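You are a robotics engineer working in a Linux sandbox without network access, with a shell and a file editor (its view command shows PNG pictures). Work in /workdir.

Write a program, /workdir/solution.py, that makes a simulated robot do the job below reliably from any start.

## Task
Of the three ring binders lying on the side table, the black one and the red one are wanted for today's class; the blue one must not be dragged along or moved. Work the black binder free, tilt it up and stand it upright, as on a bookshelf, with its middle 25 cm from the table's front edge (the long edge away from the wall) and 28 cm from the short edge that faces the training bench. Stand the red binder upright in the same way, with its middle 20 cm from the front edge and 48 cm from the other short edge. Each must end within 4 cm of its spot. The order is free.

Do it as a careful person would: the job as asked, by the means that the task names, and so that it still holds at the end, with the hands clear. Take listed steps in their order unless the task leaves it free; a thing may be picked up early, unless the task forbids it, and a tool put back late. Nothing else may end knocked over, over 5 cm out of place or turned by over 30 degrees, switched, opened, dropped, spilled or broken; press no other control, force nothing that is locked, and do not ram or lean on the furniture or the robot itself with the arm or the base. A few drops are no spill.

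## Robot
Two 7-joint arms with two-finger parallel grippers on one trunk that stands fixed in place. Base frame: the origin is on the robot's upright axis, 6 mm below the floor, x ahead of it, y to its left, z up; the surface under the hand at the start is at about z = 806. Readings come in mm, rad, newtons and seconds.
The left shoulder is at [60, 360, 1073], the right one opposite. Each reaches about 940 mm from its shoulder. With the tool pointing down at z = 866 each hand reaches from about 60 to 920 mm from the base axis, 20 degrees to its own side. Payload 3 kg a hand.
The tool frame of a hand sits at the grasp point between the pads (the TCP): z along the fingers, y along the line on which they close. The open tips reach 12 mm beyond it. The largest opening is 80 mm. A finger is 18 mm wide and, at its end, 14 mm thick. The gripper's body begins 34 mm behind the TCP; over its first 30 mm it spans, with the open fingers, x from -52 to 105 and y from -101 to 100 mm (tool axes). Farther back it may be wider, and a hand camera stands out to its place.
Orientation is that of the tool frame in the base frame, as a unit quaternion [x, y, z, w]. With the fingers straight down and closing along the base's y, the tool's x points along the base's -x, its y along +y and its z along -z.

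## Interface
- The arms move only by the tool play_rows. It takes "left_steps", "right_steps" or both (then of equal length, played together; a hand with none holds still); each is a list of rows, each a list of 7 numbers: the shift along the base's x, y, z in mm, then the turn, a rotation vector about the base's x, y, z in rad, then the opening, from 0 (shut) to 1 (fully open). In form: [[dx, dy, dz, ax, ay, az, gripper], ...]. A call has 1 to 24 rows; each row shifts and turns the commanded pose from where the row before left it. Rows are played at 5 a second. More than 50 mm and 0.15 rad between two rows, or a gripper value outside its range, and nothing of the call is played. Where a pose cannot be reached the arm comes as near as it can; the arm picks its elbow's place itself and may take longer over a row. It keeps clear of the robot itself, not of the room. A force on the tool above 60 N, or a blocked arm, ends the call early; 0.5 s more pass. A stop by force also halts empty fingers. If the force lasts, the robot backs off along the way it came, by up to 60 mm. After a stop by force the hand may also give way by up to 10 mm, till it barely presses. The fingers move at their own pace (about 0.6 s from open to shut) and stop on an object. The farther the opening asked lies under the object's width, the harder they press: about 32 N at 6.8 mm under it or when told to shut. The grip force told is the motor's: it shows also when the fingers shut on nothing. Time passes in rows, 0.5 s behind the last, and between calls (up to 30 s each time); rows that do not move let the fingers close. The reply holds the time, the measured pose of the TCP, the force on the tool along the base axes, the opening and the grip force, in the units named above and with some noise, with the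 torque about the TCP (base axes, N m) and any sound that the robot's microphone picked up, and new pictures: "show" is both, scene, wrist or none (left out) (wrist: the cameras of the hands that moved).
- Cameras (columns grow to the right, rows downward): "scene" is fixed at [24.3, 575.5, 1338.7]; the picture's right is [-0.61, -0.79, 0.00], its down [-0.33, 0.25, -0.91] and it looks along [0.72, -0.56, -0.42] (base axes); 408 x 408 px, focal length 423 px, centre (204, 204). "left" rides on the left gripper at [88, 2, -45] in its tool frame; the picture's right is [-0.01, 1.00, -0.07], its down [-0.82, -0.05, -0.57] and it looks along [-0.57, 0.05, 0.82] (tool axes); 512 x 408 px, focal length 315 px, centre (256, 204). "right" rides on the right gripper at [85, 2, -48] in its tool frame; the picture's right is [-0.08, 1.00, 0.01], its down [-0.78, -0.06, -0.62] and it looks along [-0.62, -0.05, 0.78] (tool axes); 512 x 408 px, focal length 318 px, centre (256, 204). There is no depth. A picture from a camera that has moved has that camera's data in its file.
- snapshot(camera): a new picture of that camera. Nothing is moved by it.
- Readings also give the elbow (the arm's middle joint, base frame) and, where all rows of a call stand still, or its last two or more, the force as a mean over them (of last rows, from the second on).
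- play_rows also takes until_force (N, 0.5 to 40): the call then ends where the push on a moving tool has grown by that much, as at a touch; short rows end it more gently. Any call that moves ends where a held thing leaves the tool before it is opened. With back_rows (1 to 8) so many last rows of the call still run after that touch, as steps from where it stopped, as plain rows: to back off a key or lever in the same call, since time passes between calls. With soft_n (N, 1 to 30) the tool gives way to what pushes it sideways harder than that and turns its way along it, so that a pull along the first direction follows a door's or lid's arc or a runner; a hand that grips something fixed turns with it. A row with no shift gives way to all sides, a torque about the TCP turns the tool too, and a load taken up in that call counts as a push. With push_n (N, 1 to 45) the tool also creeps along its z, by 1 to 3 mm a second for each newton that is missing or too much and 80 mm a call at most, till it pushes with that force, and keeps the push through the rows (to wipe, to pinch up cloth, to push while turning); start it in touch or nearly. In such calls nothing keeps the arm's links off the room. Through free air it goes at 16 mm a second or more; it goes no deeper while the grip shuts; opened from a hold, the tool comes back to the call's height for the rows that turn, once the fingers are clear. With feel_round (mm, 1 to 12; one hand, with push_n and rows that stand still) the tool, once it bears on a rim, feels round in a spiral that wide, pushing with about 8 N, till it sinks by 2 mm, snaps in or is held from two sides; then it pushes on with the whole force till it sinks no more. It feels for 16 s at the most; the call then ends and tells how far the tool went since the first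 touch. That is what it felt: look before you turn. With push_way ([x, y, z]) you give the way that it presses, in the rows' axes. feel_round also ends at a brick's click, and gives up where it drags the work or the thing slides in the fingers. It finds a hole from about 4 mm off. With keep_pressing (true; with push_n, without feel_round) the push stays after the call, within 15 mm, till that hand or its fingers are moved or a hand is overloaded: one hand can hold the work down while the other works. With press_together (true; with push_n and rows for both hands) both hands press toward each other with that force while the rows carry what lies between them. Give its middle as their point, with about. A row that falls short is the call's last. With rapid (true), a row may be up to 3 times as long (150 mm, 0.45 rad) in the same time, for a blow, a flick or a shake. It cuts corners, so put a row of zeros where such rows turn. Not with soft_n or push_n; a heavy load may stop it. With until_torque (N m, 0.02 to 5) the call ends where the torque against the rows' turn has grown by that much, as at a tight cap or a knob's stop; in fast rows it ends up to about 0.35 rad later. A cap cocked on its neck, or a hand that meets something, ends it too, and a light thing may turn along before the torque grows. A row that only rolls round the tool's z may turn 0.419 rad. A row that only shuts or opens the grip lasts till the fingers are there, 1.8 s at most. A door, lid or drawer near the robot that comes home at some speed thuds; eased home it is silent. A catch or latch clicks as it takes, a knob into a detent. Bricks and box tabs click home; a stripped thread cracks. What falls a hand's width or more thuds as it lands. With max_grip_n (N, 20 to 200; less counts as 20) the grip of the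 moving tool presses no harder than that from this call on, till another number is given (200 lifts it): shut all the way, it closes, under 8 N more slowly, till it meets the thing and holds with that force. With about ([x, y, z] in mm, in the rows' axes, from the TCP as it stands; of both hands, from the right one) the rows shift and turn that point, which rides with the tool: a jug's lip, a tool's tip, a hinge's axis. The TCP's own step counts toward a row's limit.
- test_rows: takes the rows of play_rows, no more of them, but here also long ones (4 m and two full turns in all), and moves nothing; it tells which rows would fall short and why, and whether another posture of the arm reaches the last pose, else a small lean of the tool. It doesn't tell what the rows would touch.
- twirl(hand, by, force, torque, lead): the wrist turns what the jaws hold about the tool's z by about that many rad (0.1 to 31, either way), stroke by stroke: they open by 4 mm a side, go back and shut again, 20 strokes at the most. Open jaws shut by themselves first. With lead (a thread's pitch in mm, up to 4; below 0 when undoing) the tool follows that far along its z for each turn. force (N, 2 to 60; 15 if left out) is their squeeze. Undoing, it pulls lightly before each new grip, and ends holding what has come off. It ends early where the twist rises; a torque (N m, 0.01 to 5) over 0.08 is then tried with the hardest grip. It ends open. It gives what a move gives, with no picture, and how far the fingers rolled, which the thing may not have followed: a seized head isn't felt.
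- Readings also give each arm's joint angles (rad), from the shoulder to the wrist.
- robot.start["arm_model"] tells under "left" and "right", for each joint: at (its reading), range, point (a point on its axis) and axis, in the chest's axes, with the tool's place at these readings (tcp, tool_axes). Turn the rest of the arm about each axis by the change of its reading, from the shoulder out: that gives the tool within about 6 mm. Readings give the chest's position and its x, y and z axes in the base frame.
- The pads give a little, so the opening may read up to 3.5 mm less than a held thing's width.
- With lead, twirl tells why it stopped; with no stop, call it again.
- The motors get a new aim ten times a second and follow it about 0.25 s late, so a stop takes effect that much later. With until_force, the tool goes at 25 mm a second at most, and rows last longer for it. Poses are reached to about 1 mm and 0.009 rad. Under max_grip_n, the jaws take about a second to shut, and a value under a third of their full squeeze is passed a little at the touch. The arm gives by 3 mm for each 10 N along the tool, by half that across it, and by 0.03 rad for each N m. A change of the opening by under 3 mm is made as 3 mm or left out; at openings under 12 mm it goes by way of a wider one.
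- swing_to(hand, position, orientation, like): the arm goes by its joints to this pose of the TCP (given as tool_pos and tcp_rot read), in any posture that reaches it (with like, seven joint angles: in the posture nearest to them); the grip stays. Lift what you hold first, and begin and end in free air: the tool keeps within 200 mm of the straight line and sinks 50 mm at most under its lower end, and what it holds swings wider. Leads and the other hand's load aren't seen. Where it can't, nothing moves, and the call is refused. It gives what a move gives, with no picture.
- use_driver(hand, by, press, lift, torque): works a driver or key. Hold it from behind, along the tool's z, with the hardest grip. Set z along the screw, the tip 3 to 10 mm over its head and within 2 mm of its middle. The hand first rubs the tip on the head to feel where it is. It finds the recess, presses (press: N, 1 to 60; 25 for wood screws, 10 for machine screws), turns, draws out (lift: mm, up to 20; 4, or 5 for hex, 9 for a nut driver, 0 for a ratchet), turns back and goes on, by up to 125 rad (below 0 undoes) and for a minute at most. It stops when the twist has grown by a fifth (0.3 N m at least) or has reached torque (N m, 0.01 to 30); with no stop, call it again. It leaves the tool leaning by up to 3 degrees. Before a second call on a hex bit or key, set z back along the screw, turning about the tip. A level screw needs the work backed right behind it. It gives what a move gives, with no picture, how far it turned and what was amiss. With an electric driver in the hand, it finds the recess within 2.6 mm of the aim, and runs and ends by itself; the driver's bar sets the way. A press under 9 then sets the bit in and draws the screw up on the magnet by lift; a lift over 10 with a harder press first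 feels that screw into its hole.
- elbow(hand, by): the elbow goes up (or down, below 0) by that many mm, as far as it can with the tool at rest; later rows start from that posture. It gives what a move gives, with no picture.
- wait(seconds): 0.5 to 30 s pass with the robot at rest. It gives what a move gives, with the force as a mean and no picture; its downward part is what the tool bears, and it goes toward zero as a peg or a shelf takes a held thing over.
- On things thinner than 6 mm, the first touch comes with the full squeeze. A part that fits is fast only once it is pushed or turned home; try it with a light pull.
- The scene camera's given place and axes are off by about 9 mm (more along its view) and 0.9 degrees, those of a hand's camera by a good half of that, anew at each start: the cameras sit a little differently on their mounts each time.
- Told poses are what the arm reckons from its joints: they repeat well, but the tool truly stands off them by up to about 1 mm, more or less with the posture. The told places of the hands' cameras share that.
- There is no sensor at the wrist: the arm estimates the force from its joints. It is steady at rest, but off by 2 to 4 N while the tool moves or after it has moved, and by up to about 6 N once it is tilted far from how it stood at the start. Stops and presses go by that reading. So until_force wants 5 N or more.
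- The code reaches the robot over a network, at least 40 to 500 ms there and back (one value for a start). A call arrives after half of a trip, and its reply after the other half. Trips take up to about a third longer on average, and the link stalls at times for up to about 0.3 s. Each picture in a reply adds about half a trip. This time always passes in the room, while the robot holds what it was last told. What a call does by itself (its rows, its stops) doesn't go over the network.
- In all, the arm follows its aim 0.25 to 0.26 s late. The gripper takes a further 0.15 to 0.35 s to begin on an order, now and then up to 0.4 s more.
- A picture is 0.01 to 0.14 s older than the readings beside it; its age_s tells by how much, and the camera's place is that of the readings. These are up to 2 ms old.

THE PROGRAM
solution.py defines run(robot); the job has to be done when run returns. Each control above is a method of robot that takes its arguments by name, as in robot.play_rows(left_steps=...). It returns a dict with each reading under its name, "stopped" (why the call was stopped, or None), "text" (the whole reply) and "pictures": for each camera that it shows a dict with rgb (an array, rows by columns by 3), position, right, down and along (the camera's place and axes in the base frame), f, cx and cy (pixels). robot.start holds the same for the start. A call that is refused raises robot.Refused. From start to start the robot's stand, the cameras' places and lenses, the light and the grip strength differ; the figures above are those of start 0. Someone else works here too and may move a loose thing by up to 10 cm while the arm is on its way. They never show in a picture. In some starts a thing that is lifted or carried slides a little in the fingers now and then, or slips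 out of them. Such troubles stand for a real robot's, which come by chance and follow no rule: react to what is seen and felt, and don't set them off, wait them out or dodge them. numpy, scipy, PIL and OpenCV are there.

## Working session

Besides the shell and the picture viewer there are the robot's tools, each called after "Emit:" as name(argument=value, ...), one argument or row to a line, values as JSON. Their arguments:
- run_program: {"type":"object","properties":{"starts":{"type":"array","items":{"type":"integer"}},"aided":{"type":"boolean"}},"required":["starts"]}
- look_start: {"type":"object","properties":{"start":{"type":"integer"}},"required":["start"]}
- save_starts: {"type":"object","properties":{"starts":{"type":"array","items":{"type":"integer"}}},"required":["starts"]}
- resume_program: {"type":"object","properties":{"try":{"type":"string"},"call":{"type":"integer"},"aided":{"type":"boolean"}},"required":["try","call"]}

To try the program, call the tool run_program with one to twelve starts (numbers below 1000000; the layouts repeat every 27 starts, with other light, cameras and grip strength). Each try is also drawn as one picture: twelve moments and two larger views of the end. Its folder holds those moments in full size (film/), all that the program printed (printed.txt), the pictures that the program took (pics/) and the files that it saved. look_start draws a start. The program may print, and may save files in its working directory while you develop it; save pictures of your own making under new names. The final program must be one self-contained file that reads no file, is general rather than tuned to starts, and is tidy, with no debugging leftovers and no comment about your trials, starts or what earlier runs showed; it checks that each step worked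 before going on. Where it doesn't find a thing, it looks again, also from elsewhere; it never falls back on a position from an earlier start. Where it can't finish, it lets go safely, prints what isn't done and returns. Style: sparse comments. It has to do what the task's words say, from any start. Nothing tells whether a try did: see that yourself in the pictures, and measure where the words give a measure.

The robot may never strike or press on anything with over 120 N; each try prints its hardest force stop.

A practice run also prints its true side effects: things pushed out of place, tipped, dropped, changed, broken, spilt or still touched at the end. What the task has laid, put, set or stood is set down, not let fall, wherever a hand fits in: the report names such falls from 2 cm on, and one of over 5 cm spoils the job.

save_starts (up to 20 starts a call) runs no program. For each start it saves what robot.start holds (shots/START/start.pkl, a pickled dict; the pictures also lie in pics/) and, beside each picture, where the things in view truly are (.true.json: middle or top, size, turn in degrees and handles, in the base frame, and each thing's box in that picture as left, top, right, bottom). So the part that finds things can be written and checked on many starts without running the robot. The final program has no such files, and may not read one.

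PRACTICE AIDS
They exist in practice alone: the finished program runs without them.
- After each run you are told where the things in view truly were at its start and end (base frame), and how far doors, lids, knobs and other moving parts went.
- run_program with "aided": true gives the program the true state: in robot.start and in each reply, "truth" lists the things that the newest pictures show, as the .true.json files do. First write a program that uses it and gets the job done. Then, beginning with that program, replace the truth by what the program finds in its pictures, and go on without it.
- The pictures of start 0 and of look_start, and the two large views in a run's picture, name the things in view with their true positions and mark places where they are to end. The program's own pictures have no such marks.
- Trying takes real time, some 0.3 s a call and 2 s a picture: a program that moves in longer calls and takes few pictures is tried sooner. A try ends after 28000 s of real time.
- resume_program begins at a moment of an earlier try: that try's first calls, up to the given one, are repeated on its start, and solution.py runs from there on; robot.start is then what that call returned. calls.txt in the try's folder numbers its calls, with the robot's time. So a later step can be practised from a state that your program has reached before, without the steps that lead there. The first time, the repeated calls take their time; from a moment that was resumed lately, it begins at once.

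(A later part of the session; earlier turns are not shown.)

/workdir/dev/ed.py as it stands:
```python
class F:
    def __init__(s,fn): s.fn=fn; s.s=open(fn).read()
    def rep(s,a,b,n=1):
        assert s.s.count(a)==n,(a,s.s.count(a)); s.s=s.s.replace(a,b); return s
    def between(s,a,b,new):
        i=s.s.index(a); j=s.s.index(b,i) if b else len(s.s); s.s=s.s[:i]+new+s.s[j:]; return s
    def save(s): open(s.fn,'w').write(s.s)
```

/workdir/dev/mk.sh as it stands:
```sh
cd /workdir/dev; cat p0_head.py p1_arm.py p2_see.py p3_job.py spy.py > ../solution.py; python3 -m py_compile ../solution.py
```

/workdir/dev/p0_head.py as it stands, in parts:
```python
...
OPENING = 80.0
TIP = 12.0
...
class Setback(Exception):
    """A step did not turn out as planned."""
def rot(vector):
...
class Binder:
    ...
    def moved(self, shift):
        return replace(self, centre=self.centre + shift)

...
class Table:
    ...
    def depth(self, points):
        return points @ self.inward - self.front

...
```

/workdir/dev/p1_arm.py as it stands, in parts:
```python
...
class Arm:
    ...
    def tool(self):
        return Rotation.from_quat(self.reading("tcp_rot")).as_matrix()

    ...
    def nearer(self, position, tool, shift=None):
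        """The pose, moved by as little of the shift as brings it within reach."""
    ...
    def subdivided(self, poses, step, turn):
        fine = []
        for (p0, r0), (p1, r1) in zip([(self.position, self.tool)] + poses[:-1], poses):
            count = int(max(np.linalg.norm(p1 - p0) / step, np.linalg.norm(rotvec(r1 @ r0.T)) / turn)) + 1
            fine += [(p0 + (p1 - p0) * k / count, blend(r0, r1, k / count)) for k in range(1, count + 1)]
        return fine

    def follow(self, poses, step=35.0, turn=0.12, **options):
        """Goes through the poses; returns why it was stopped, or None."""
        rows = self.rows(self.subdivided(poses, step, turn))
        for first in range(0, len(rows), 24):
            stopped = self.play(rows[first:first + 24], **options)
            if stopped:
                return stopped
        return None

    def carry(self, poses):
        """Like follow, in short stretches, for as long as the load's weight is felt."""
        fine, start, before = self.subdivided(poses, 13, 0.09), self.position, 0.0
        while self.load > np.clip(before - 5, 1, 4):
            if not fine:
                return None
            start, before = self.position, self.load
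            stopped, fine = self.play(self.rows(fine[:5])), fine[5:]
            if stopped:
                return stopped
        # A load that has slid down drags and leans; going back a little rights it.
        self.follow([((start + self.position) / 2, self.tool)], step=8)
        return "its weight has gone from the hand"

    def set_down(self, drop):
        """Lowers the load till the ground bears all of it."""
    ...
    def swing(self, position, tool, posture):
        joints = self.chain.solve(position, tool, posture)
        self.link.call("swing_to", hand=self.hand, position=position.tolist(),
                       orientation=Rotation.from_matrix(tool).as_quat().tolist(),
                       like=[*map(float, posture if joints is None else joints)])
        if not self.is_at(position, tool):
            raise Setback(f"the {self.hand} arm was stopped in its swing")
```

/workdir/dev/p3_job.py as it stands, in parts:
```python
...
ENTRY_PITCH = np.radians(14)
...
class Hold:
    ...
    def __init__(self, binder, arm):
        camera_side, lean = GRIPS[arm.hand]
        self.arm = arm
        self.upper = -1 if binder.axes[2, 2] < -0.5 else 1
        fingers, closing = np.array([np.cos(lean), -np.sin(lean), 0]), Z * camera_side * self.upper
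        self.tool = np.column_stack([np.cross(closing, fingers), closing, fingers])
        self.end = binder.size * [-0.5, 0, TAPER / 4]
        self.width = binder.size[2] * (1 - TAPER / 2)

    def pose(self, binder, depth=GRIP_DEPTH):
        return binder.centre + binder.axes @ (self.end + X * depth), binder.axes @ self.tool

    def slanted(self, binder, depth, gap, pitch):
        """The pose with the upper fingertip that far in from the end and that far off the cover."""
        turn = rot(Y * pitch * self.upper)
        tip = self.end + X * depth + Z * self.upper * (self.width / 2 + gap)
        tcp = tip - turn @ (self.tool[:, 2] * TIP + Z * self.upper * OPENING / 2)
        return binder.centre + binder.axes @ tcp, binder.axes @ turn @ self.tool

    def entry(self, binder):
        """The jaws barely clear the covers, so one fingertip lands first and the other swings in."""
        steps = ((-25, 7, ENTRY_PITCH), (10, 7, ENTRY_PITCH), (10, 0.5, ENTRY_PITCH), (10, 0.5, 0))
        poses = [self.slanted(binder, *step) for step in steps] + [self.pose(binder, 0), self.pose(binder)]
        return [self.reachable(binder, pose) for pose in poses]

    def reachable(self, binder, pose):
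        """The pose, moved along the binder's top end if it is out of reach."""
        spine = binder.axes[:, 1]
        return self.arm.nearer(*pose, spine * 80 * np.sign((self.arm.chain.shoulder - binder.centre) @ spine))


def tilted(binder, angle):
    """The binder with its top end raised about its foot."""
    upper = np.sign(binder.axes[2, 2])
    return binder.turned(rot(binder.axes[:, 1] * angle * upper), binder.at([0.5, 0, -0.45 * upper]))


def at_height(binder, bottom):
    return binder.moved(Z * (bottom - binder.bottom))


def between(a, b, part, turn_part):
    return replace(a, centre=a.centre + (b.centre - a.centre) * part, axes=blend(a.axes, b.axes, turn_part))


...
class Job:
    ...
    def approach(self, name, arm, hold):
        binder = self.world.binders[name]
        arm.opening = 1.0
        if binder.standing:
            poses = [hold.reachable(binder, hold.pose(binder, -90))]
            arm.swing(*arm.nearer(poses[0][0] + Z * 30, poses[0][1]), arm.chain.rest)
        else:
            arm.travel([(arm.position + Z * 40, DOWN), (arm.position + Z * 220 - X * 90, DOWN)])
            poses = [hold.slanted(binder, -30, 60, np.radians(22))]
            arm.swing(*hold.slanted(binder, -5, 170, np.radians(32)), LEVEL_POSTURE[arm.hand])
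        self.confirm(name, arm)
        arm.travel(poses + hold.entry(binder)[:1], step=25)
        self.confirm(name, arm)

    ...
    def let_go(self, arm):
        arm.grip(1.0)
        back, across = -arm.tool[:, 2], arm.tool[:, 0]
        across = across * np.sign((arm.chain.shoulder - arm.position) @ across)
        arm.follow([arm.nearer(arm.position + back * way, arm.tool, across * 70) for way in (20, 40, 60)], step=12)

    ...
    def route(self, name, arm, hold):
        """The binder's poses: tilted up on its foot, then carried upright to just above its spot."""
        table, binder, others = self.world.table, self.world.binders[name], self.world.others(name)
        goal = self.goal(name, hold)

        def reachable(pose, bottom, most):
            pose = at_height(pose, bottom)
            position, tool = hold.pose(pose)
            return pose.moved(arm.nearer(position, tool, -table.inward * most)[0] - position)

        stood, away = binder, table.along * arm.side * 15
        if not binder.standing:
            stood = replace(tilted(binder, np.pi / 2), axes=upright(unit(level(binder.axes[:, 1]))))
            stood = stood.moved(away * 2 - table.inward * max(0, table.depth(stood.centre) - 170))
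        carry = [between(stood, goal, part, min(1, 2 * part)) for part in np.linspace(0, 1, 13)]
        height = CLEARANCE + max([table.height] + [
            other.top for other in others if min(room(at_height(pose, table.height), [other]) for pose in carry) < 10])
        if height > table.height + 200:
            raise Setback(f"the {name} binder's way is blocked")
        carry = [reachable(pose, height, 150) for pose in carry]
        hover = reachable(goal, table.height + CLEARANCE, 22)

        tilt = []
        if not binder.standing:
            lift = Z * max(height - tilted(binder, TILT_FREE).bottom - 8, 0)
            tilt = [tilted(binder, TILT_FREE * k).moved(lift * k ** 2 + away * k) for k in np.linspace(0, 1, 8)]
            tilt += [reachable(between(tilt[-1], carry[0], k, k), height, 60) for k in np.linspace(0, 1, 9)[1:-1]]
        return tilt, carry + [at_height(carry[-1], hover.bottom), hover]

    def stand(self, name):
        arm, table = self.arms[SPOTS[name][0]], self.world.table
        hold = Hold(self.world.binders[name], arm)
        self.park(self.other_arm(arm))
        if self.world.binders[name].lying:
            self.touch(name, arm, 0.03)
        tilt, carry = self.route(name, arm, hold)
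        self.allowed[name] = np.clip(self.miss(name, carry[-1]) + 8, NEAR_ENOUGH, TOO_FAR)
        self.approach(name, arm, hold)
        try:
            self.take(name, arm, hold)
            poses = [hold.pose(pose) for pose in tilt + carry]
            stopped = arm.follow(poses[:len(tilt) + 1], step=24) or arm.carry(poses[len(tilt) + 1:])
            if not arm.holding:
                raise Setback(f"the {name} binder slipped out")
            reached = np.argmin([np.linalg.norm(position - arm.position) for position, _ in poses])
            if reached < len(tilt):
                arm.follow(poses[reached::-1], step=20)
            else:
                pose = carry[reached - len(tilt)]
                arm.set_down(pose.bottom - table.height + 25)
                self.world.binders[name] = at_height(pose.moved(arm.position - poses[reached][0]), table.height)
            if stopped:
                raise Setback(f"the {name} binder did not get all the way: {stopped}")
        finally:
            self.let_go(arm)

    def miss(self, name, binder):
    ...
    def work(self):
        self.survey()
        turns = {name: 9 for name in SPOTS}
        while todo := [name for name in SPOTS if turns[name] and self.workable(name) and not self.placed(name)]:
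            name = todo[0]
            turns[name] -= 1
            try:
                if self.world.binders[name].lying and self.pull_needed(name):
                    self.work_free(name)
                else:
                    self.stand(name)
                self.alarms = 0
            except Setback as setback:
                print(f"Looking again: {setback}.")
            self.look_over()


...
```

View /tmp/z.png

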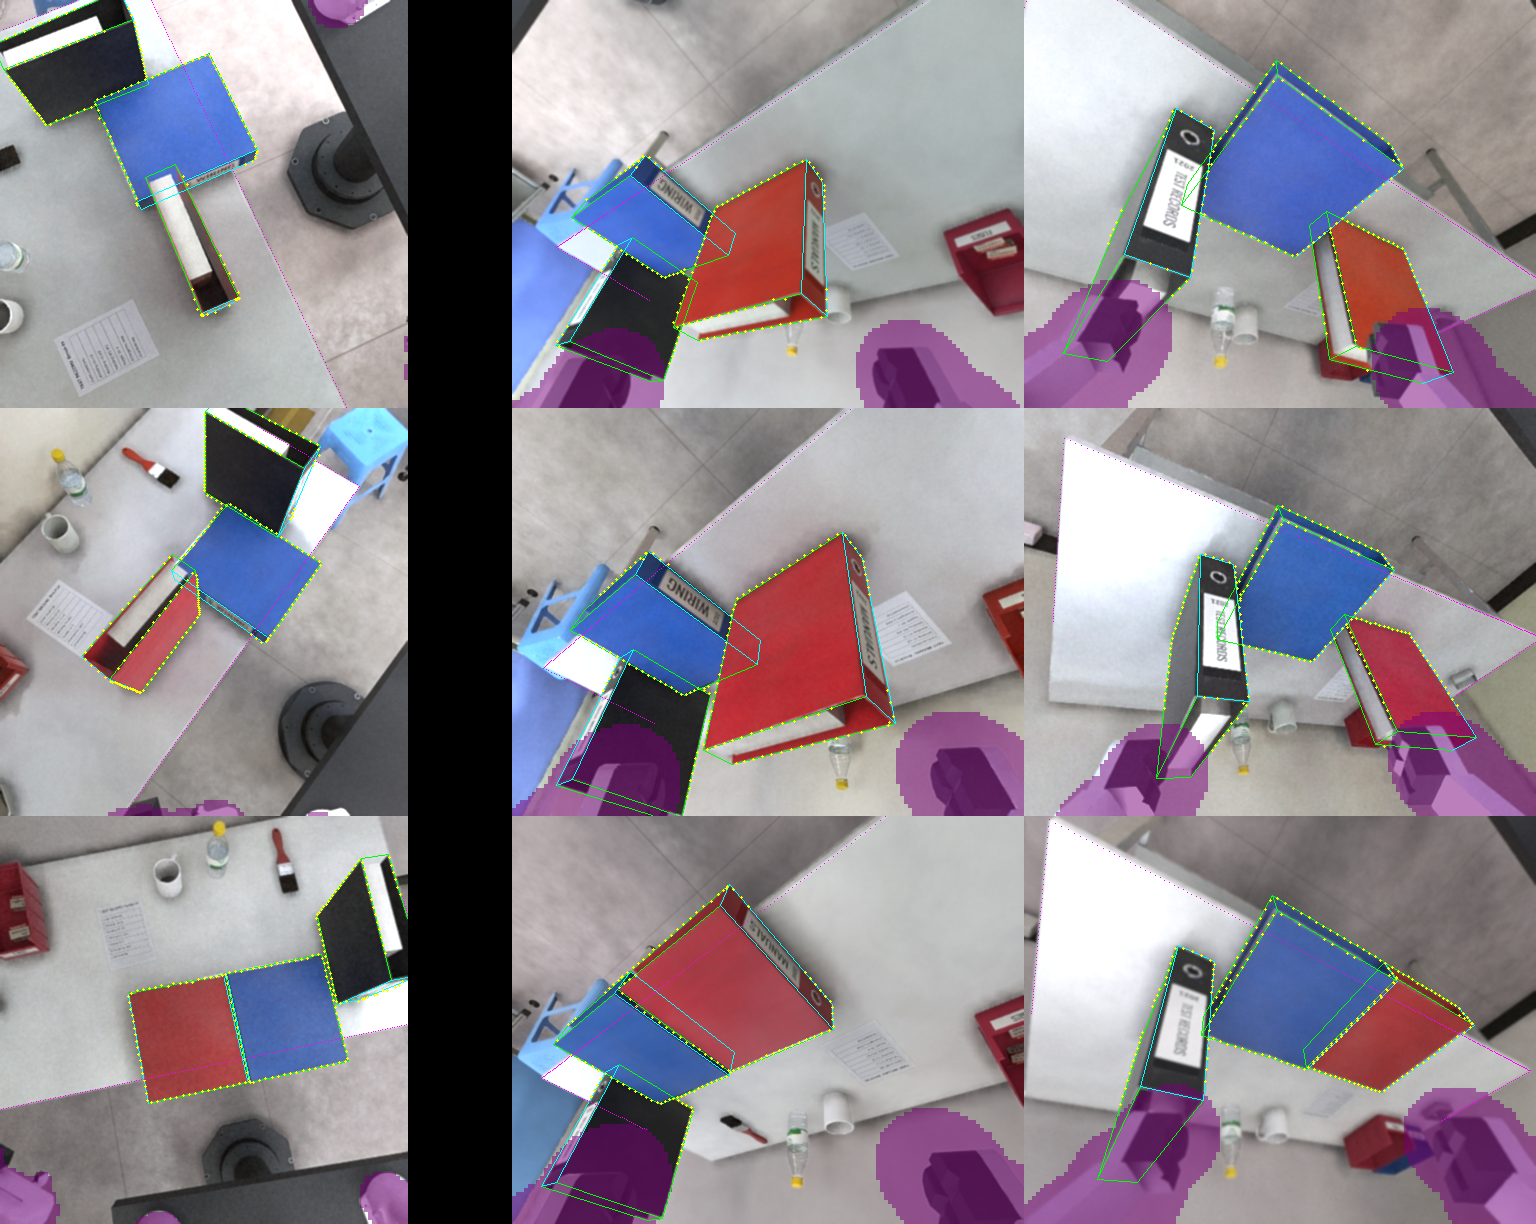

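```bash
cd /workdir/runs && for s in 121 123; do grep -E "SEE.*blue|work_free|SEE track black|r stand" 017_start$s/log.txt | sed 's/ q \[.*\]//' | cut -c1-150 | head -24; echo; done
```

```text
SEE locate blue True 0.00 -> 0.72 [ 605.1 -233.7  845.2] [ 2.3 -0.1 -6.1] ['71,70,70,60', '72,71,48']
   35.5 l work_free/park/swing [444.8, 466.6, 1297.5] f [1.2, 0.1, -0.3] w 80.0 0.0 
   41.1 r work_free/swing [755.1, -151.9, 1086.2] f [0.3, -2.8, -0.1] w 80.0 0.1 
   42.8 r work_free/go [795.3, -150.9, 991.6] f [-0.4, -1.3, -0.9] w 80.0 0.0 
LOOK 4 work_free/confirm ('scene', 'left') 42.8 []
   46.4 r work_free/feel [794.9, -150.7, 957.0] f [-0.3, -1.0, -0.8] w 80.0 0.0 
   49.7 r work_free/feel [731.6, -145.2, 958.4] f [6.1, -2.5, 3.0] w 80.0 0.1 
   51.4 r work_free [729.6, -144.3, 1002.4] f [1.6, -1.7, -1.7] w 80.0 0.0 
SEE track black False 0.36 -> 0.36 [ 616.8 -129.2  920.3] [ 4.7 -0.4 -6.1] []
SEE track blue True 0.95 -> 0.97 [ 602.  -234.   844.2] [ 2.3 -0.1 -5.5] []
   62.9 r stand/touch/touch [573.4, -128.5, 993.1] f [1.1, -1.1, 0.9] w 0.0 37.8 
   67.9 r stand/approach [482.4, -130.6, 1190.4] f [1.3, -1.0, -0.8] w 79.8 0.1 
   70.3 r stand/approach/swing [368.5, -118.5, 1100.3] f [5.5, -1.2, -0.8] w 79.8 0.0 
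   73.2 r stand/approach [360.8, -102.3, 930.4] f [3.4, -1.5, -0.7] w 79.8 0.1 
   78.6 r stand/take [427.4, -112.4, 924.8] f [2.1, -1.0, -1.0] w 79.8 0.0 
   81.8 r stand/take/grip [427.2, -111.7, 924.5] f [3.0, -2.2, -2.9] w 72.2 52.3 
   88.0 r stand [608.9, -168.5, 1200.6] f [0.7, -0.7, -10.4] w 72.2 52.0 
   89.5 r stand [690.8, -179.4, 1206.6] f [1.5, -0.7, -8.4] w 72.2 51.7 
   91.3 r stand/carry [697.9, -215.3, 1203.8] f [-0.5, -1.8, -10.4] w 72.2 51.7 
   93.0 r stand/carry [704.2, -251.6, 1205.6] f [1.5, 0.3, -9.7] w 72.2 52.3 
   94.7 r stand/carry [709.9, -289.8, 1204.4] f [0.3, -1.2, -9.8] w 72.2 52.1 
   96.3 r stand/carry [717.6, -333.4, 1205.4] f [-0.1, -0.9, -9.2] w 72.2 52.1 
   98.8 r stand/carry [729.0, -390.5, 1204.5] f [2.2, -0.7, -8.1] w 72.2 51.5 
   100.4 r stand/carry [739.1, -446.6, 1204.0] f [1.0, 0.3, -10.1] w 72.2 51.9 

SEE locate blue True 0.00 -> 0.69 [ 648.4 -116.3  852.5] [ -4.1 179.9   0.1] ['82,82,79,58', '68,67,63']
   34.2 l work_free/park/swing [443.8, 463.6, 1301.2] f [-0.4, -0.6, -2.0] w 80.2 0.0 
   38.8 r work_free/swing [786.4, -4.2, 1091.2] f [-0.3, 2.8, -0.8] w 80.2 0.0 
   40.4 r work_free/go [826.5, -4.1, 995.3] f [-1.7, 1.9, 0.4] w 80.2 0.1 
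LOOK 4 work_free/confirm ('scene', 'left') 40.4 []
   44.0 r work_free/feel [826.5, -4.6, 960.0] f [-1.3, 3.8, -2.4] w 80.2 0.1 
   47.4 r work_free/feel [759.6, -8.6, 962.1] f [6.0, 5.0, 2.3] w 80.2 0.1 
   49.0 r work_free [757.8, -7.3, 1005.1] f [0.8, 2.3, -0.9] w 80.2 0.1 
SEE track black False 0.34 -> 0.34 [645.8  -8.8 924.3] [4.6 0.  2.4] []
SEE track blue True 0.97 -> 0.96 [ 647.8 -114.2  854.9] [   4.4 -179.9   -0. ] []
   61.0 r stand/touch/touch [599.9, -14.3, 996.4] f [-0.8, 0.2, -0.5] w 0.0 18.4 
   66.1 r stand/approach [509.9, -14.1, 1191.5] f [0.3, 1.2, -0.4] w 79.8 0.0 
   68.4 r stand/approach/swing [396.3, -32.2, 1102.0] f [0.1, 3.8, -1.3] w 79.8 0.1 
   71.2 r stand/approach [384.7, -17.8, 931.1] f [-0.2, 4.5, -2.1] w 79.8 0.2 
   76.8 r stand/take [452.7, -19.2, 925.8] f [1.0, 8.2, -4.7] w 79.8 0.0 
   78.7 r stand/take/grip [452.5, -19.2, 924.4] f [1.7, 6.4, -7.2] w 72.2 23.0 
   84.7 r stand [659.3, -47.4, 1213.7] f [-0.6, 2.8, -16.1] w 73.7 23.1 
   87.3 r stand/carry [710.7, -82.6, 1211.4] f [-0.5, 3.5, -19.6] w 73.7 22.4 
   89.2 r stand/carry [749.5, -117.2, 1211.5] f [-2.2, 0.9, -18.3] w 73.7 23.4 
   90.9 r stand/carry [761.8, -149.7, 1209.5] f [0.1, 4.9, -19.0] w 73.7 23.0 
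   93.2 r stand/carry [777.6, -195.9, 1212.0] f [0.5, 1.5, -17.7] w 73.7 22.8 
   94.9 r stand/carry [795.3, -249.3, 1211.2] f [-1.3, 2.8, -18.4] w 73.7 23.3 
   96.7 r stand/carry [813.6, -304.3, 1211.6] f [-1.6, 2.5, -15.7] w 73.7 22.9 
   98.3 r stand/carry [814.7, -304.3, 1147.8] f [-0.8, 4.4, -17.9] w 73.7 22.7 
```

```bash
cd /workdir/dev && python3 - <<'E'
from ed import F
F('p1_arm.py').rep("self.subdivided(poses, 13, 0.09)","self.subdivided(poses, 16, 0.135)").rep("""        self.follow([((start + self.position) / 2, self.tool)], step=8)
""","""        self.follow([((start + self.position) / 2, self.tool)], step=8)
""").save()
F('p3_job.py').rep("""        self.upper = -1 if binder.axes[2, 2] < -0.5 else 1
""","""        self.upper = -1 if binder.axes[2, 2] < -0.5 else 1
        self.near = np.sign((arm.chain.shoulder - binder.centre) @ binder.axes)
        self.lead = self.near[2] if binder.standing else self.upper
""").between("    def slanted(","    def entry(","""    def slanted(self, binder, depth, gap, pitch):
        \"\"\"The pose with the leading fingertip that far in from the end and that far off its cover.\"\"\"
        turn = rot(Y * pitch * self.lead)
        tip = self.end + X * depth + Z * self.lead * (self.width / 2 + gap)
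        tcp = tip - turn @ (self.tool[:, 2] * TIP + Z * self.lead * OPENING / 2)
        return binder.centre + binder.axes @ tcp, binder.axes @ turn @ self.tool

""").between("        return [self.reachable(binder, pose) for","\n\ndef tilted","""        return [self.arm.nearer(*pose, binder.axes[:, 1] * self.near[1] * 80) for pose in poses]
""").rep("""            poses = [hold.reachable(binder, hold.pose(binder, -90))]
            arm.swing(*arm.nearer(poses[0][0] + Z * 30, poses[0][1]), arm.chain.rest)
""","""            poses = [arm.nearer(*hold.slanted(binder, -50, 7, ENTRY_PITCH))]
            arm.swing(*arm.nearer(*hold.slanted(binder, -100, 7, ENTRY_PITCH)), arm.chain.rest)
""").rep("table.depth(stood.centre) - 170","table.depth(stood.centre) - 140").between("            if not arm.holding:","            if stopped:","""            reached = np.argmin([np.linalg.norm(position - arm.position) for position, _ in poses])
            binder = (tilt + carry)[reached].moved(arm.position - poses[reached][0])
            self.world.binders[name] = binder
            if not arm.holding:
                raise Setback(f"the {name} binder slipped out")
            if binder.standing:
                arm.set_down(binder.bottom - table.height + 25)
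                self.world.binders[name] = at_height(binder, table.height)
            else:
                arm.follow(poses[reached::-1], step=20)
                self.world.binders[name] = tilt[0]
""").rep("for way in (20, 40, 60)]","for way in (20, 40, 70)]").rep("turns = {name: 9 for","turns = {name: 16 for").save()
E
sh mk.sh
```

```text
(no output)
```

Emit:
run_program(
  starts=[124,111,128,129,130,131,132,133,134,135,136,137],
)

```text
start 124: the program ran to its end; ended at 209 s after 93 calls; force stops 0; side effects: none; picture: runs/018_start124/film.png
truly, at the start (base frame, mm): ring binder middle [667.0, 80.0, 904.0], turned 86.0 degrees; side table top top [951.0, 111.0, 800.0], turned 176.0 degrees; ring binder middle [675.0, 131.0, 832.0], turned 86.0 degrees; ring binder middle [697.0, -162.0, 832.0], turned 86.0 degrees
truly, at the end (base frame, mm): ring binder middle [790.0, -363.0, 962.0], turned -94.0 degrees; side table top top [951.0, 111.0, 800.0], turned 176.0 degrees; ring binder middle [789.0, 388.0, 961.0], turned -95.0 degrees; ring binder middle [697.0, -162.0, 832.0], turned 86.0 degrees
The black binder stands on its spot.
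The red binder stands on its spot.

start 111: the program ran to its end; ended at 162 s after 88 calls; force stops 0; side effects: none; picture: runs/018_start111/film.png
truly, at the start (base frame, mm): ring binder middle [628.0, 113.0, 900.0], turned 94.0 degrees; side table top top [905.0, 230.0, 794.0], turned -176.0 degrees; ring binder middle [630.0, 222.0, 826.0], turned 94.0 degrees; ring binder middle [676.0, -58.0, 826.0], turned 94.0 degrees
truly, at the end (base frame, mm): ring binder middle [815.0, -246.0, 959.0], turned -87.0 degrees; side table top top [905.0, 230.0, 794.0], turned -176.0 degrees; ring binder middle [710.0, 483.0, 959.0], turned -86.0 degrees; ring binder middle [676.0, -58.0, 826.0], turned 94.0 degrees
The black binder stands on its spot.
The red binder stands on its spot.

start 128: the program ran to its end; ended at 194 s after 92 calls; force stops 0; side effects: none; picture: runs/018_start128/film.png
truly, at the start (base frame, mm): ring binder middle [676.0, 117.0, 909.0], turned 91.0 degrees; ring binder middle [641.0, 164.0, 836.0], turned 91.0 degrees; ring binder middle [646.0, -128.0, 836.0], turned 91.0 degrees
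truly, at the end (base frame, mm): ring binder middle [801.0, -327.0, 963.0], turned -89.0 degrees; side table top top [920.0, 158.0, 804.0], turned -179.0 degrees; ring binder middle [742.0, 421.0, 963.0], turned -90.0 degrees; ring binder middle [644.0, -127.0, 836.0], turned 91.0 degrees
The black binder stands on its spot.
The red binder stands on its spot.

start 129: the program ran to its end; ended at 171 s after 90 calls; force stops 0; side effects: none; picture: runs/018_start129/film.png
truly, at the start (base frame, mm): ring binder middle [620.0, -129.0, 915.0], turned 84.0 degrees; side table top top [915.0, 15.0, 806.0], turned 174.0 degrees; ring binder middle [639.0, 53.0, 839.0], turned 84.0 degrees; ring binder middle [609.0, -233.0, 839.0], turned 84.0 degrees
truly, at the end (base frame, mm): ring binder middle [743.0, -448.0, 965.0], turned -96.0 degrees; side table top top [915.0, 15.0, 806.0], turned 174.0 degrees; ring binder middle [771.0, 301.0, 965.0], turned -96.0 degrees; ring binder middle [609.0, -233.0, 839.0], turned 84.0 degrees
The black binder stands on its spot.
The red binder stands on its spot.

start 130: the program ran to its end; ended at 193 s after 89 calls; force stops 0; side effects: none; picture: runs/018_start130/film.png
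truly, at the start (base frame, mm): ring binder middle [674.0, 79.0, 909.0], turned 86.0 degrees; ring binder middle [653.0, 132.0, 833.0], turned 86.0 degrees; ring binder middle [666.0, -167.0, 833.0], turned 86.0 degrees
truly, at the end (base frame, mm): ring binder middle [765.0, -376.0, 966.0], turned -94.0 degrees; side table top top [926.0, 101.0, 801.0], turned 176.0 degrees; ring binder middle [771.0, 379.0, 966.0], turned -94.0 degrees; ring binder middle [666.0, -167.0, 833.0], turned 86.0 degrees
The black binder stands on its spot.
The red binder stands on its spot.

start 131: the program ran to its end; ended at 160 s after 88 calls; force stops 0; side effects: none; picture: runs/018_start131/film.png
truly, at the start (base frame, mm): ring binder middle [668.0, -4.0, 909.0], turned 93.0 degrees; side table top top [939.0, 184.0, 799.0], turned -178.0 degrees; ring binder middle [659.0, 183.0, 832.0], turned 92.0 degrees; ring binder middle [672.0, -106.0, 832.0], turned 92.0 degrees
truly, at the end (base frame, mm): ring binder middle [834.0, -302.0, 958.0], turned -87.0 degrees; side table top top [939.0, 184.0, 799.0], turned -178.0 degrees; ring binder middle [754.0, 443.0, 958.0], turned -88.0 degrees; ring binder middle [671.0, -106.0, 832.0], turned 93.0 degrees
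The black binder stands on its spot.
The red binder stands on its spot.

start 132: the program ran to its end; ended at 171 s after 88 calls; force stops 0; side effects: none; picture: runs/018_start132/film.png
truly, at the start (base frame, mm): ring binder middle [656.0, 19.0, 919.0], turned 86.0 degrees; side table top top [946.0, 98.0, 806.0], turned 176.0 degrees; ring binder middle [672.0, 126.0, 840.0], turned 86.0 degrees; ring binder middle [689.0, -174.0, 840.0], turned 86.0 degrees
truly, at the end (base frame, mm): ring binder middle [793.0, -382.0, 971.0], turned -93.0 degrees; side table top top [946.0, 98.0, 806.0], turned 176.0 degrees; ring binder middle [789.0, 377.0, 971.0], turned -94.0 degrees; ring binder middle [689.0, -174.0, 840.0], turned 87.0 degrees
The black binder stands on its spot.
The red binder stands on its spot.

start 133: the program ran to its end; ended at 171 s after 89 calls; force stops 0; side effects: none; picture: runs/018_start133/film.png
truly, at the start (base frame, mm): ring binder middle [668.0, 10.0, 906.0], turned 93.0 degrees; side table top top [936.0, 200.0, 797.0], turned -177.0 degrees; ring binder middle [656.0, 195.0, 830.0], turned 93.0 degrees; ring binder middle [673.0, -95.0, 830.0], turned 93.0 degrees
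truly, at the end (base frame, mm): ring binder middle [836.0, -287.0, 956.0], turned -87.0 degrees; side table top top [936.0, 200.0, 797.0], turned -177.0 degrees; ring binder middle [744.0, 454.0, 956.0], turned -87.0 degrees; ring binder middle [673.0, -95.0, 830.0], turned 93.0 degrees
The black binder stands on its spot.
The red binder stands on its spot.

start 134: the program ran to its end; ended at 167 s after 86 calls; force stops 0; side effects: none; picture: runs/018_start134/film.png
truly, at the start (base frame, mm): ring binder middle [659.0, -66.0, 902.0], turned 85.0 degrees; side table top top [951.0, 87.0, 793.0], turned 175.0 degrees; ring binder middle [674.0, 118.0, 825.0], turned 85.0 degrees; ring binder middle [651.0, -169.0, 825.0], turned 85.0 degrees
truly, at the end (base frame, mm): ring binder middle [789.0, -378.0, 951.0], turned -94.0 degrees; side table top top [951.0, 87.0, 793.0], turned 175.0 degrees; ring binder middle [793.0, 363.0, 951.0], turned -94.0 degrees; ring binder middle [650.0, -169.0, 825.0], turned 85.0 degrees
The black binder stands on its spot.
The red binder stands on its spot.

start 135: the program ran to its end; ended at 161 s after 91 calls; force stops 0; side effects: none; picture: runs/018_start135/film.png
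truly, at the start (base frame, mm): ring binder middle [634.0, 60.0, 911.0], turned 95.0 degrees; side table top top [910.0, 129.0, 806.0], turned -176.0 degrees; ring binder middle [636.0, 112.0, 837.0], turned 95.0 degrees; ring binder middle [687.0, -159.0, 837.0], turned 94.0 degrees
truly, at the end (base frame, mm): ring binder middle [822.0, -349.0, 965.0], turned -86.0 degrees; side table top top [910.0, 129.0, 806.0], turned -176.0 degrees; ring binder middle [713.0, 382.0, 965.0], turned -86.0 degrees; ring binder middle [687.0, -159.0, 837.0], turned 94.0 degrees
The black binder stands on its spot.
The red binder stands on its spot.

start 136: the program ran to its end; ended at 184 s after 95 calls; force stops 0; side effects: none; picture: runs/018_start136/film.png
truly, at the start (base frame, mm): ring binder middle [694.0, 70.0, 906.0], turned 89.0 degrees; side table top top [944.0, 108.0, 803.0], turned 179.0 degrees; ring binder middle [669.0, 123.0, 834.0], turned 89.0 degrees; ring binder middle [690.0, -159.0, 834.0], turned 89.0 degrees
truly, at the end (base frame, mm): ring binder middle [812.0, -359.0, 968.0], turned -91.0 degrees; side table top top [944.0, 108.0, 803.0], turned 179.0 degrees; ring binder middle [771.0, 375.0, 968.0], turned -92.0 degrees; ring binder middle [690.0, -159.0, 834.0], turned 89.0 degrees
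The black binder stands on its spot.
The red binder stands on its spot.

start 137: the program ran to its end; ended at 183 s after 89 calls; force stops 0; side effects: none; picture: runs/018_start137/film.png
truly, at the start (base frame, mm): ring binder middle [673.0, 73.0, 910.0], turned 93.0 degrees; side table top top [942.0, 186.0, 803.0], turned -177.0 degrees; ring binder middle [667.0, 185.0, 835.0], turned 93.0 degrees; ring binder middle [681.0, -106.0, 835.0], turned 93.0 degrees
truly, at the end (base frame, mm): ring binder middle [838.0, -294.0, 958.0], turned -87.0 degrees; side table top top [942.0, 186.0, 803.0], turned -177.0 degrees; ring binder middle [752.0, 444.0, 958.0], turned -88.0 degrees; ring binder middle [681.0, -106.0, 835.0], turned 93.0 degrees
The black binder stands on its spot.
The red binder stands on its spot.
```

Emit:
run_program(
  starts=[138,139,140,141,142,143,144,145,146,147,148,149],
)

```text
start 138: the program ran to its end; ended at 175 s after 88 calls; force stops 0; side effects: none; picture: runs/019_start138/film.png
truly, at the start (base frame, mm): ring binder middle [628.0, 113.0, 900.0], turned 94.0 degrees; side table top top [905.0, 230.0, 794.0], turned -176.0 degrees; ring binder middle [630.0, 222.0, 826.0], turned 94.0 degrees; ring binder middle [676.0, -58.0, 826.0], turned 94.0 degrees
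truly, at the end (base frame, mm): ring binder middle [814.0, -246.0, 959.0], turned -86.0 degrees; side table top top [905.0, 230.0, 794.0], turned -176.0 degrees; ring binder middle [710.0, 485.0, 959.0], turned -86.0 degrees; ring binder middle [675.0, -58.0, 826.0], turned 94.0 degrees
The black binder stands on its spot.
The red binder stands on its spot.

start 139: the program ran to its end; ended at 163 s after 88 calls; force stops 0; side effects: none; picture: runs/019_start139/film.png
truly, at the start (base frame, mm): ring binder middle [659.0, -129.0, 908.0], turned 85.0 degrees; side table top top [952.0, 19.0, 798.0], turned 175.0 degrees; ring binder middle [675.0, 55.0, 831.0], turned 85.0 degrees; ring binder middle [649.0, -234.0, 831.0], turned 85.0 degrees
truly, at the end (base frame, mm): ring binder middle [784.0, -448.0, 957.0], turned -95.0 degrees; side table top top [952.0, 19.0, 798.0], turned 175.0 degrees; ring binder middle [801.0, 300.0, 957.0], turned -95.0 degrees; ring binder middle [648.0, -234.0, 831.0], turned 85.0 degrees
The black binder stands on its spot.
The red binder stands on its spot.

start 140: the program ran to its end; ended at 162 s after 88 calls; force stops 0; side effects: none; picture: runs/019_start140/film.png
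truly, at the start (base frame, mm): ring binder middle [691.0, -17.0, 902.0], turned 88.0 degrees; side table top top [979.0, 77.0, 793.0], turned 178.0 degrees; ring binder middle [704.0, 97.0, 826.0], turned 88.0 degrees; ring binder middle [722.0, -185.0, 825.0], turned 88.0 degrees
truly, at the end (base frame, mm): ring binder middle [841.0, -388.0, 958.0], turned -92.0 degrees; side table top top [979.0, 77.0, 793.0], turned 178.0 degrees; ring binder middle [809.0, 348.0, 958.0], turned -92.0 degrees; ring binder middle [722.0, -185.0, 826.0], turned 88.0 degrees
The black binder stands on its spot.
The red binder stands on its spot.

start 141: the program ran to its end; ended at 175 s after 92 calls; force stops 0; side effects: none; picture: runs/019_start141/film.png
truly, at the start (base frame, mm): ring binder middle [668.0, 186.0, 907.0], turned 96.0 degrees; ring binder middle [628.0, 227.0, 834.0], turned 96.0 degrees; ring binder middle [663.0, -82.0, 834.0], turned 96.0 degrees
truly, at the end (base frame, mm): ring binder middle [828.0, -264.0, 955.0], turned -84.0 degrees; side table top top [899.0, 246.0, 803.0], turned -174.0 degrees; ring binder middle [696.0, 485.0, 955.0], turned -84.0 degrees; ring binder middle [662.0, -82.0, 834.0], turned 97.0 degrees
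The black binder stands on its spot.
The red binder stands on its spot.

start 142: the program ran to its end; ended at 171 s after 92 calls; force stops 0; side effects: none; picture: runs/019_start142/film.png
truly, at the start (base frame, mm): ring binder middle [657.0, 11.0, 904.0], turned 97.0 degrees; side table top top [913.0, 218.0, 795.0], turned -173.0 degrees; ring binder middle [634.0, 197.0, 828.0], turned 97.0 degrees; ring binder middle [669.0, -92.0, 828.0], turned 97.0 degrees
truly, at the end (base frame, mm): ring binder middle [846.0, -279.0, 954.0], turned -84.0 degrees; side table top top [913.0, 218.0, 795.0], turned -173.0 degrees; ring binder middle [707.0, 462.0, 954.0], turned -85.0 degrees; ring binder middle [669.0, -92.0, 828.0], turned 97.0 degrees
The black binder stands on its spot.
The red binder stands on its spot.

start 143: the program ran to its end; ended at 170 s after 89 calls; force stops 0; side effects: none; picture: runs/019_start143/film.png
truly, at the start (base frame, mm): ring binder middle [670.0, 92.0, 894.0], turned 90.0 degrees; side table top top [951.0, 141.0, 791.0], turned -180.0 degrees; ring binder middle [674.0, 142.0, 822.0], turned 90.0 degrees; ring binder middle [716.0, -148.0, 822.0], turned 90.0 degrees
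truly, at the end (base frame, mm): ring binder middle [826.0, -343.0, 953.0], turned -90.0 degrees; side table top top [951.0, 141.0, 791.0], turned -180.0 degrees; ring binder middle [775.0, 407.0, 953.0], turned -90.0 degrees; ring binder middle [716.0, -148.0, 822.0], turned 90.0 degrees
The black binder stands on its spot.
The red binder stands on its spot.

start 144: the program ran to its end; ended at 184 s after 88 calls; force stops 0; side effects: none; picture: runs/019_start144/film.png
truly, at the start (base frame, mm): ring binder middle [645.0, 14.0, 915.0], turned 84.0 degrees; side table top top [932.0, 33.0, 802.0], turned 174.0 degrees; ring binder middle [657.0, 64.0, 836.0], turned 84.0 degrees; ring binder middle [665.0, -228.0, 836.0], turned 84.0 degrees
truly, at the end (base frame, mm): ring binder middle [755.0, -435.0, 964.0], turned -96.0 degrees; side table top top [932.0, 33.0, 802.0], turned 174.0 degrees; ring binder middle [784.0, 318.0, 964.0], turned -96.0 degrees; ring binder middle [665.0, -228.0, 836.0], turned 84.0 degrees
The black binder stands on its spot.
The red binder stands on its spot.

start 145: the program ran to its end; ended at 261 s after 122 calls; force stops 0; side effects: none; picture: runs/019_start145/film.png
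truly, at the start (base frame, mm): ring binder middle [683.0, 28.0, 898.0], turned 85.0 degrees; side table top top [971.0, 49.0, 795.0], turned 175.0 degrees; ring binder middle [697.0, 84.0, 826.0], turned 85.0 degrees; ring binder middle [706.0, -216.0, 826.0], turned 85.0 degrees
truly, at the end (base frame, mm): ring binder middle [801.0, -426.0, 959.0], turned -96.0 degrees; side table top top [971.0, 49.0, 795.0], turned 175.0 degrees; ring binder middle [821.0, 314.0, 959.0], turned -96.0 degrees; ring binder middle [706.0, -216.0, 826.0], turned 85.0 degrees
The black binder stands on its spot.
The red binder stands on its spot.

start 146: the program ran to its end; ended at 162 s after 87 calls; force stops 0; side effects: none; picture: runs/019_start146/film.png
truly, at the start (base frame, mm): ring binder middle [631.0, -16.0, 905.0], turned 93.0 degrees; side table top top [900.0, 172.0, 796.0], turned -177.0 degrees; ring binder middle [621.0, 170.0, 828.0], turned 93.0 degrees; ring binder middle [636.0, -120.0, 828.0], turned 93.0 degrees
truly, at the end (base frame, mm): ring binder middle [801.0, -314.0, 954.0], turned -88.0 degrees; side table top top [900.0, 172.0, 796.0], turned -177.0 degrees; ring binder middle [713.0, 431.0, 954.0], turned -88.0 degrees; ring binder middle [636.0, -120.0, 828.0], turned 93.0 degrees
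The black binder stands on its spot.
The red binder stands on its spot.

start 147: the program ran to its end; ended at 162 s after 89 calls; force stops 0; side effects: none; picture: runs/019_start147/film.png
truly, at the start (base frame, mm): ring binder middle [650.0, -21.0, 912.0], turned 92.0 degrees; side table top top [922.0, 163.0, 802.0], turned -178.0 degrees; ring binder middle [643.0, 163.0, 835.0], turned 92.0 degrees; ring binder middle [653.0, -124.0, 835.0], turned 92.0 degrees
truly, at the end (base frame, mm): ring binder middle [812.0, -320.0, 961.0], turned -88.0 degrees; side table top top [922.0, 163.0, 802.0], turned -178.0 degrees; ring binder middle [740.0, 426.0, 961.0], turned -88.0 degrees; ring binder middle [653.0, -124.0, 835.0], turned 92.0 degrees
The black binder stands on its spot.
The red binder stands on its spot.

start 148: the program ran to its end; ended at 191 s after 88 calls; force stops 0; side effects: none; picture: runs/019_start148/film.png
truly, at the start (base frame, mm): ring binder middle [617.0, -131.0, 918.0], turned 84.0 degrees; side table top top [914.0, 14.0, 809.0], turned 174.0 degrees; ring binder middle [638.0, 57.0, 842.0], turned 84.0 degrees; ring binder middle [607.0, -232.0, 842.0], turned 84.0 degrees
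truly, at the end (base frame, mm): ring binder middle [739.0, -450.0, 968.0], turned -96.0 degrees; side table top top [914.0, 14.0, 809.0], turned 174.0 degrees; ring binder middle [769.0, 298.0, 968.0], turned -96.0 degrees; ring binder middle [606.0, -232.0, 842.0], turned 84.0 degrees
The black binder stands on its spot.
The red binder stands on its spot.

start 149: the program ran to its end; ended at 178 s after 90 calls; force stops 0; side effects: none; picture: runs/019_start149/film.png
truly, at the start (base frame, mm): ring binder middle [636.0, 25.0, 914.0], turned 85.0 degrees; side table top top [928.0, 104.0, 807.0], turned 176.0 degrees; ring binder middle [654.0, 135.0, 839.0], turned 86.0 degrees; ring binder middle [659.0, -150.0, 839.0], turned 86.0 degrees
truly, at the end (base frame, mm): ring binder middle [769.0, -369.0, 972.0], turned -95.0 degrees; side table top top [928.0, 104.0, 807.0], turned 176.0 degrees; ring binder middle [776.0, 376.0, 972.0], turned -95.0 degrees; ring binder middle [659.0, -149.0, 839.0], turned 86.0 degrees
The black binder stands on its spot.
The red binder stands on its spot.
```

```bash
cd /workdir/runs && python3 ../dev/ev.py 018 019 | cut -c1-200
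```

```text
111  2( -1,  1)  5( -4, -3) touch 0.2,0.9 ag 0.71 hm 0.86 pulls 1
124 17( -9,-14) 13(-11, -6) touch 0.6,0.5 ag 0.71 hm 0.80 pulls 1
128 15( -5,-14)  5(  0, -5) touch 1.8,0.6 ag 0.76 hm 0.84 pulls 1
129  7( -4, -6)  3( -3,  1) touch 0.4,-0.7 ag 0.76 hm 0.79 pulls 1
130 21(-18,-11)  5( -4, -3) touch -0.5,-0.5 ag 0.53 hm 0.67 pulls 1
131 13( -1,-13)  6( -3, -6) touch 1.3,0.4 ag 0.77 hm 0.80 pulls 1
132 18(  1,-18)  3( -3, -2) touch -1.6,-1.7 ag 0.76 hm 0.80 pulls 1
133 12( -4,-11) 10( -6, -8) touch 0.9,-1.3 ag 0.72 hm 0.88 pulls 1
134  6(  1, -6) 18(-12,-13) touch -3.3,-3.5 ag 0.69 hm 0.82 pulls 1
135  0(  0,  0)  8( -7, -4) touch 0.0,0.3 ag 0.63 hm 0.83 pulls 1
136  3( -2,  2) 11( -8, -8) touch 1.4,0.8 ag 0.62 hm 0.84 pulls 1 locate red False
137  7( -6, -4)  7( -6, -4) touch 2.3,2.9 ag 0.64 hm 0.86 pulls 1
138  4( -4, -0)  5( -4, -3) touch 0.5,0.9 ag 0.54 hm 0.87 pulls 1
139 10( -7, -7)  7( -6, -3) touch 0.0,-2.5 ag 0.75 hm 0.84 pulls 1
140  1(  0, -1) 10( -8, -6) touch -1.6,0.1 ag 0.80 hm 0.81 pulls 1
141 30( -3,-30) 11( -4,-11) touch 3.0,3.5 ag 0.65 hm 0.81 pulls 1
142 16( -7,-15)  6( -2, -6) touch 0.5,-2.1 ag 0.77 hm 0.88 pulls 1
143 10( -6, -7)  7( -5, -4) touch 0.3,0.5 ag 0.61 hm 0.79 pulls 1
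144 16( -7,-14)  8( -7, -3) touch -1.5,-1.4 ag 0.77 hm 0.82 pulls 1
145 22(-10,-20) 19( -1,-19) touch -0.5,-1.4 ag 0.67 hm 0.71 pulls 1
146 13( -3,-12)  3( -0, -3) touch 0.5,-0.4 ag 0.73 hm 0.73 pulls 1
147  9( -5, -8)  3( -1, -2) touch 6.8,3.2 ag 0.67 hm 0.71 pulls 1
148 10( -3,-10)  5( -2, -4) touch 0.6,-0.8 ag 0.68 hm 0.73 pulls 1
149 13( -4,-13) 10(  3,-10) touch -1.8,-2.1 ag 0.65 hm 0.81 pulls 1
```

Emit:
run_program(
  starts=[110,112,117,120,123,125],
)

```text
start 110: the program ran to its end; ended at 217 s after 128 calls; force stops 0; side effects: none; picture: runs/020_start110/film.png
truly, at the start (base frame, mm): ring binder middle [672.0, 79.0, 910.0], turned 93.0 degrees; side table top top [942.0, 186.0, 803.0], turned -177.0 degrees; ring binder middle [667.0, 186.0, 835.0], turned 93.0 degrees; ring binder middle [681.0, -106.0, 835.0], turned 93.0 degrees
truly, at the end (base frame, mm): ring binder middle [837.0, -294.0, 958.0], turned -88.0 degrees; side table top top [942.0, 186.0, 803.0], turned -177.0 degrees; ring binder middle [751.0, 444.0, 958.0], turned -88.0 degrees; ring binder middle [681.0, -106.0, 835.0], turned 93.0 degrees
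Looking again: the red binder did not get all the way: its weight has gone from the hand.
Looking again: the red binder slipped out.
The black binder stands on its spot.
The red binder stands on its spot.

start 112: the program ran to its end; ended at 156 s after 88 calls; force stops 0; side effects: none; picture: runs/020_start112/film.png
truly, at the start (base frame, mm): ring binder middle [658.0, -129.0, 908.0], turned 85.0 degrees; side table top top [952.0, 19.0, 798.0], turned 175.0 degrees; ring binder middle [675.0, 56.0, 831.0], turned 85.0 degrees; ring binder middle [649.0, -234.0, 831.0], turned 85.0 degrees
truly, at the end (base frame, mm): ring binder middle [783.0, -445.0, 957.0], turned -96.0 degrees; side table top top [952.0, 19.0, 798.0], turned 175.0 degrees; ring binder middle [795.0, 299.0, 957.0], turned -97.0 degrees; ring binder middle [648.0, -234.0, 831.0], turned 85.0 degrees
The black binder stands on its spot.
The red binder stands on its spot.

start 117: the program ran to its end; ended at 214 s after 129 calls; force stops 0; side effects: none; picture: runs/020_start117/film.png
truly, at the start (base frame, mm): ring binder middle [646.0, 15.0, 914.0], turned 84.0 degrees; side table top top [932.0, 33.0, 802.0], turned 174.0 degrees; ring binder middle [656.0, 66.0, 836.0], turned 84.0 degrees; ring binder middle [665.0, -227.0, 836.0], turned 84.0 degrees
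truly, at the end (base frame, mm): ring binder middle [753.0, -431.0, 964.0], turned -96.0 degrees; side table top top [932.0, 33.0, 802.0], turned 174.0 degrees; ring binder middle [787.0, 318.0, 964.0], turned -96.0 degrees; ring binder middle [665.0, -227.0, 836.0], turned 84.0 degrees
Looking again: the black binder slipped out.
Looking again: the red binder did not get all the way: its weight has gone from the hand.
The black binder stands on its spot.
The red binder stands on its spot.

start 120: the program ran to its end; ended at 239 s after 127 calls; force stops 0; side effects: none; picture: runs/020_start120/film.png
truly, at the start (base frame, mm): ring binder middle [650.0, -21.0, 912.0], turned 92.0 degrees; side table top top [922.0, 163.0, 802.0], turned -178.0 degrees; ring binder middle [643.0, 165.0, 835.0], turned 92.0 degrees; ring binder middle [653.0, -126.0, 835.0], turned 92.0 degrees
truly, at the end (base frame, mm): ring binder middle [813.0, -323.0, 961.0], turned -87.0 degrees; side table top top [922.0, 163.0, 802.0], turned -178.0 degrees; ring binder middle [739.0, 422.0, 961.0], turned -89.0 degrees; ring binder middle [653.0, -126.0, 835.0], turned 92.0 degrees
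Looking again: the black binder did not get all the way: stopped in row 5 (right hand): the held thing left the tool; the commanded pose is now the measured one.
The black binder stands on its spot.
The red binder stands on its spot.

start 123: the program ran to its end; ended at 209 s after 113 calls; force stops 0; side effects: none; picture: runs/020_start123/film.png
truly, at the start (base frame, mm): ring binder middle [647.0, -7.0, 919.0], turned 93.0 degrees; side table top top [916.0, 179.0, 810.0], turned -177.0 degrees; ring binder middle [637.0, 177.0, 843.0], turned 93.0 degrees; ring binder middle [651.0, -113.0, 843.0], turned 93.0 degrees
truly, at the end (base frame, mm): ring binder middle [813.0, -305.0, 969.0], turned -88.0 degrees; side table top top [916.0, 179.0, 810.0], turned -177.0 degrees; ring binder middle [732.0, 432.0, 969.0], turned -88.0 degrees; ring binder middle [649.0, -113.0, 843.0], turned 93.0 degrees
Looking again: the red binder slipped out.
The black binder stands on its spot.
The red binder stands on its spot.

start 125: the program ran to its end; ended at 208 s after 107 calls; force stops 0; side effects: none; picture: runs/020_start125/film.png
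truly, at the start (base frame, mm): ring binder middle [658.0, -36.0, 907.0], turned 84.0 degrees; side table top top [951.0, 32.0, 793.0], turned 174.0 degrees; ring binder middle [679.0, 71.0, 827.0], turned 84.0 degrees; ring binder middle [684.0, -230.0, 827.0], turned 84.0 degrees
truly, at the end (base frame, mm): ring binder middle [775.0, -443.0, 958.0], turned -96.0 degrees; side table top top [951.0, 32.0, 793.0], turned 174.0 degrees; ring binder middle [800.0, 315.0, 958.0], turned -96.0 degrees; ring binder middle [684.0, -230.0, 827.0], turned 84.0 degrees
Looking again: the red binder slipped out.
The black binder stands on its spot.
The red binder stands on its spot.
```

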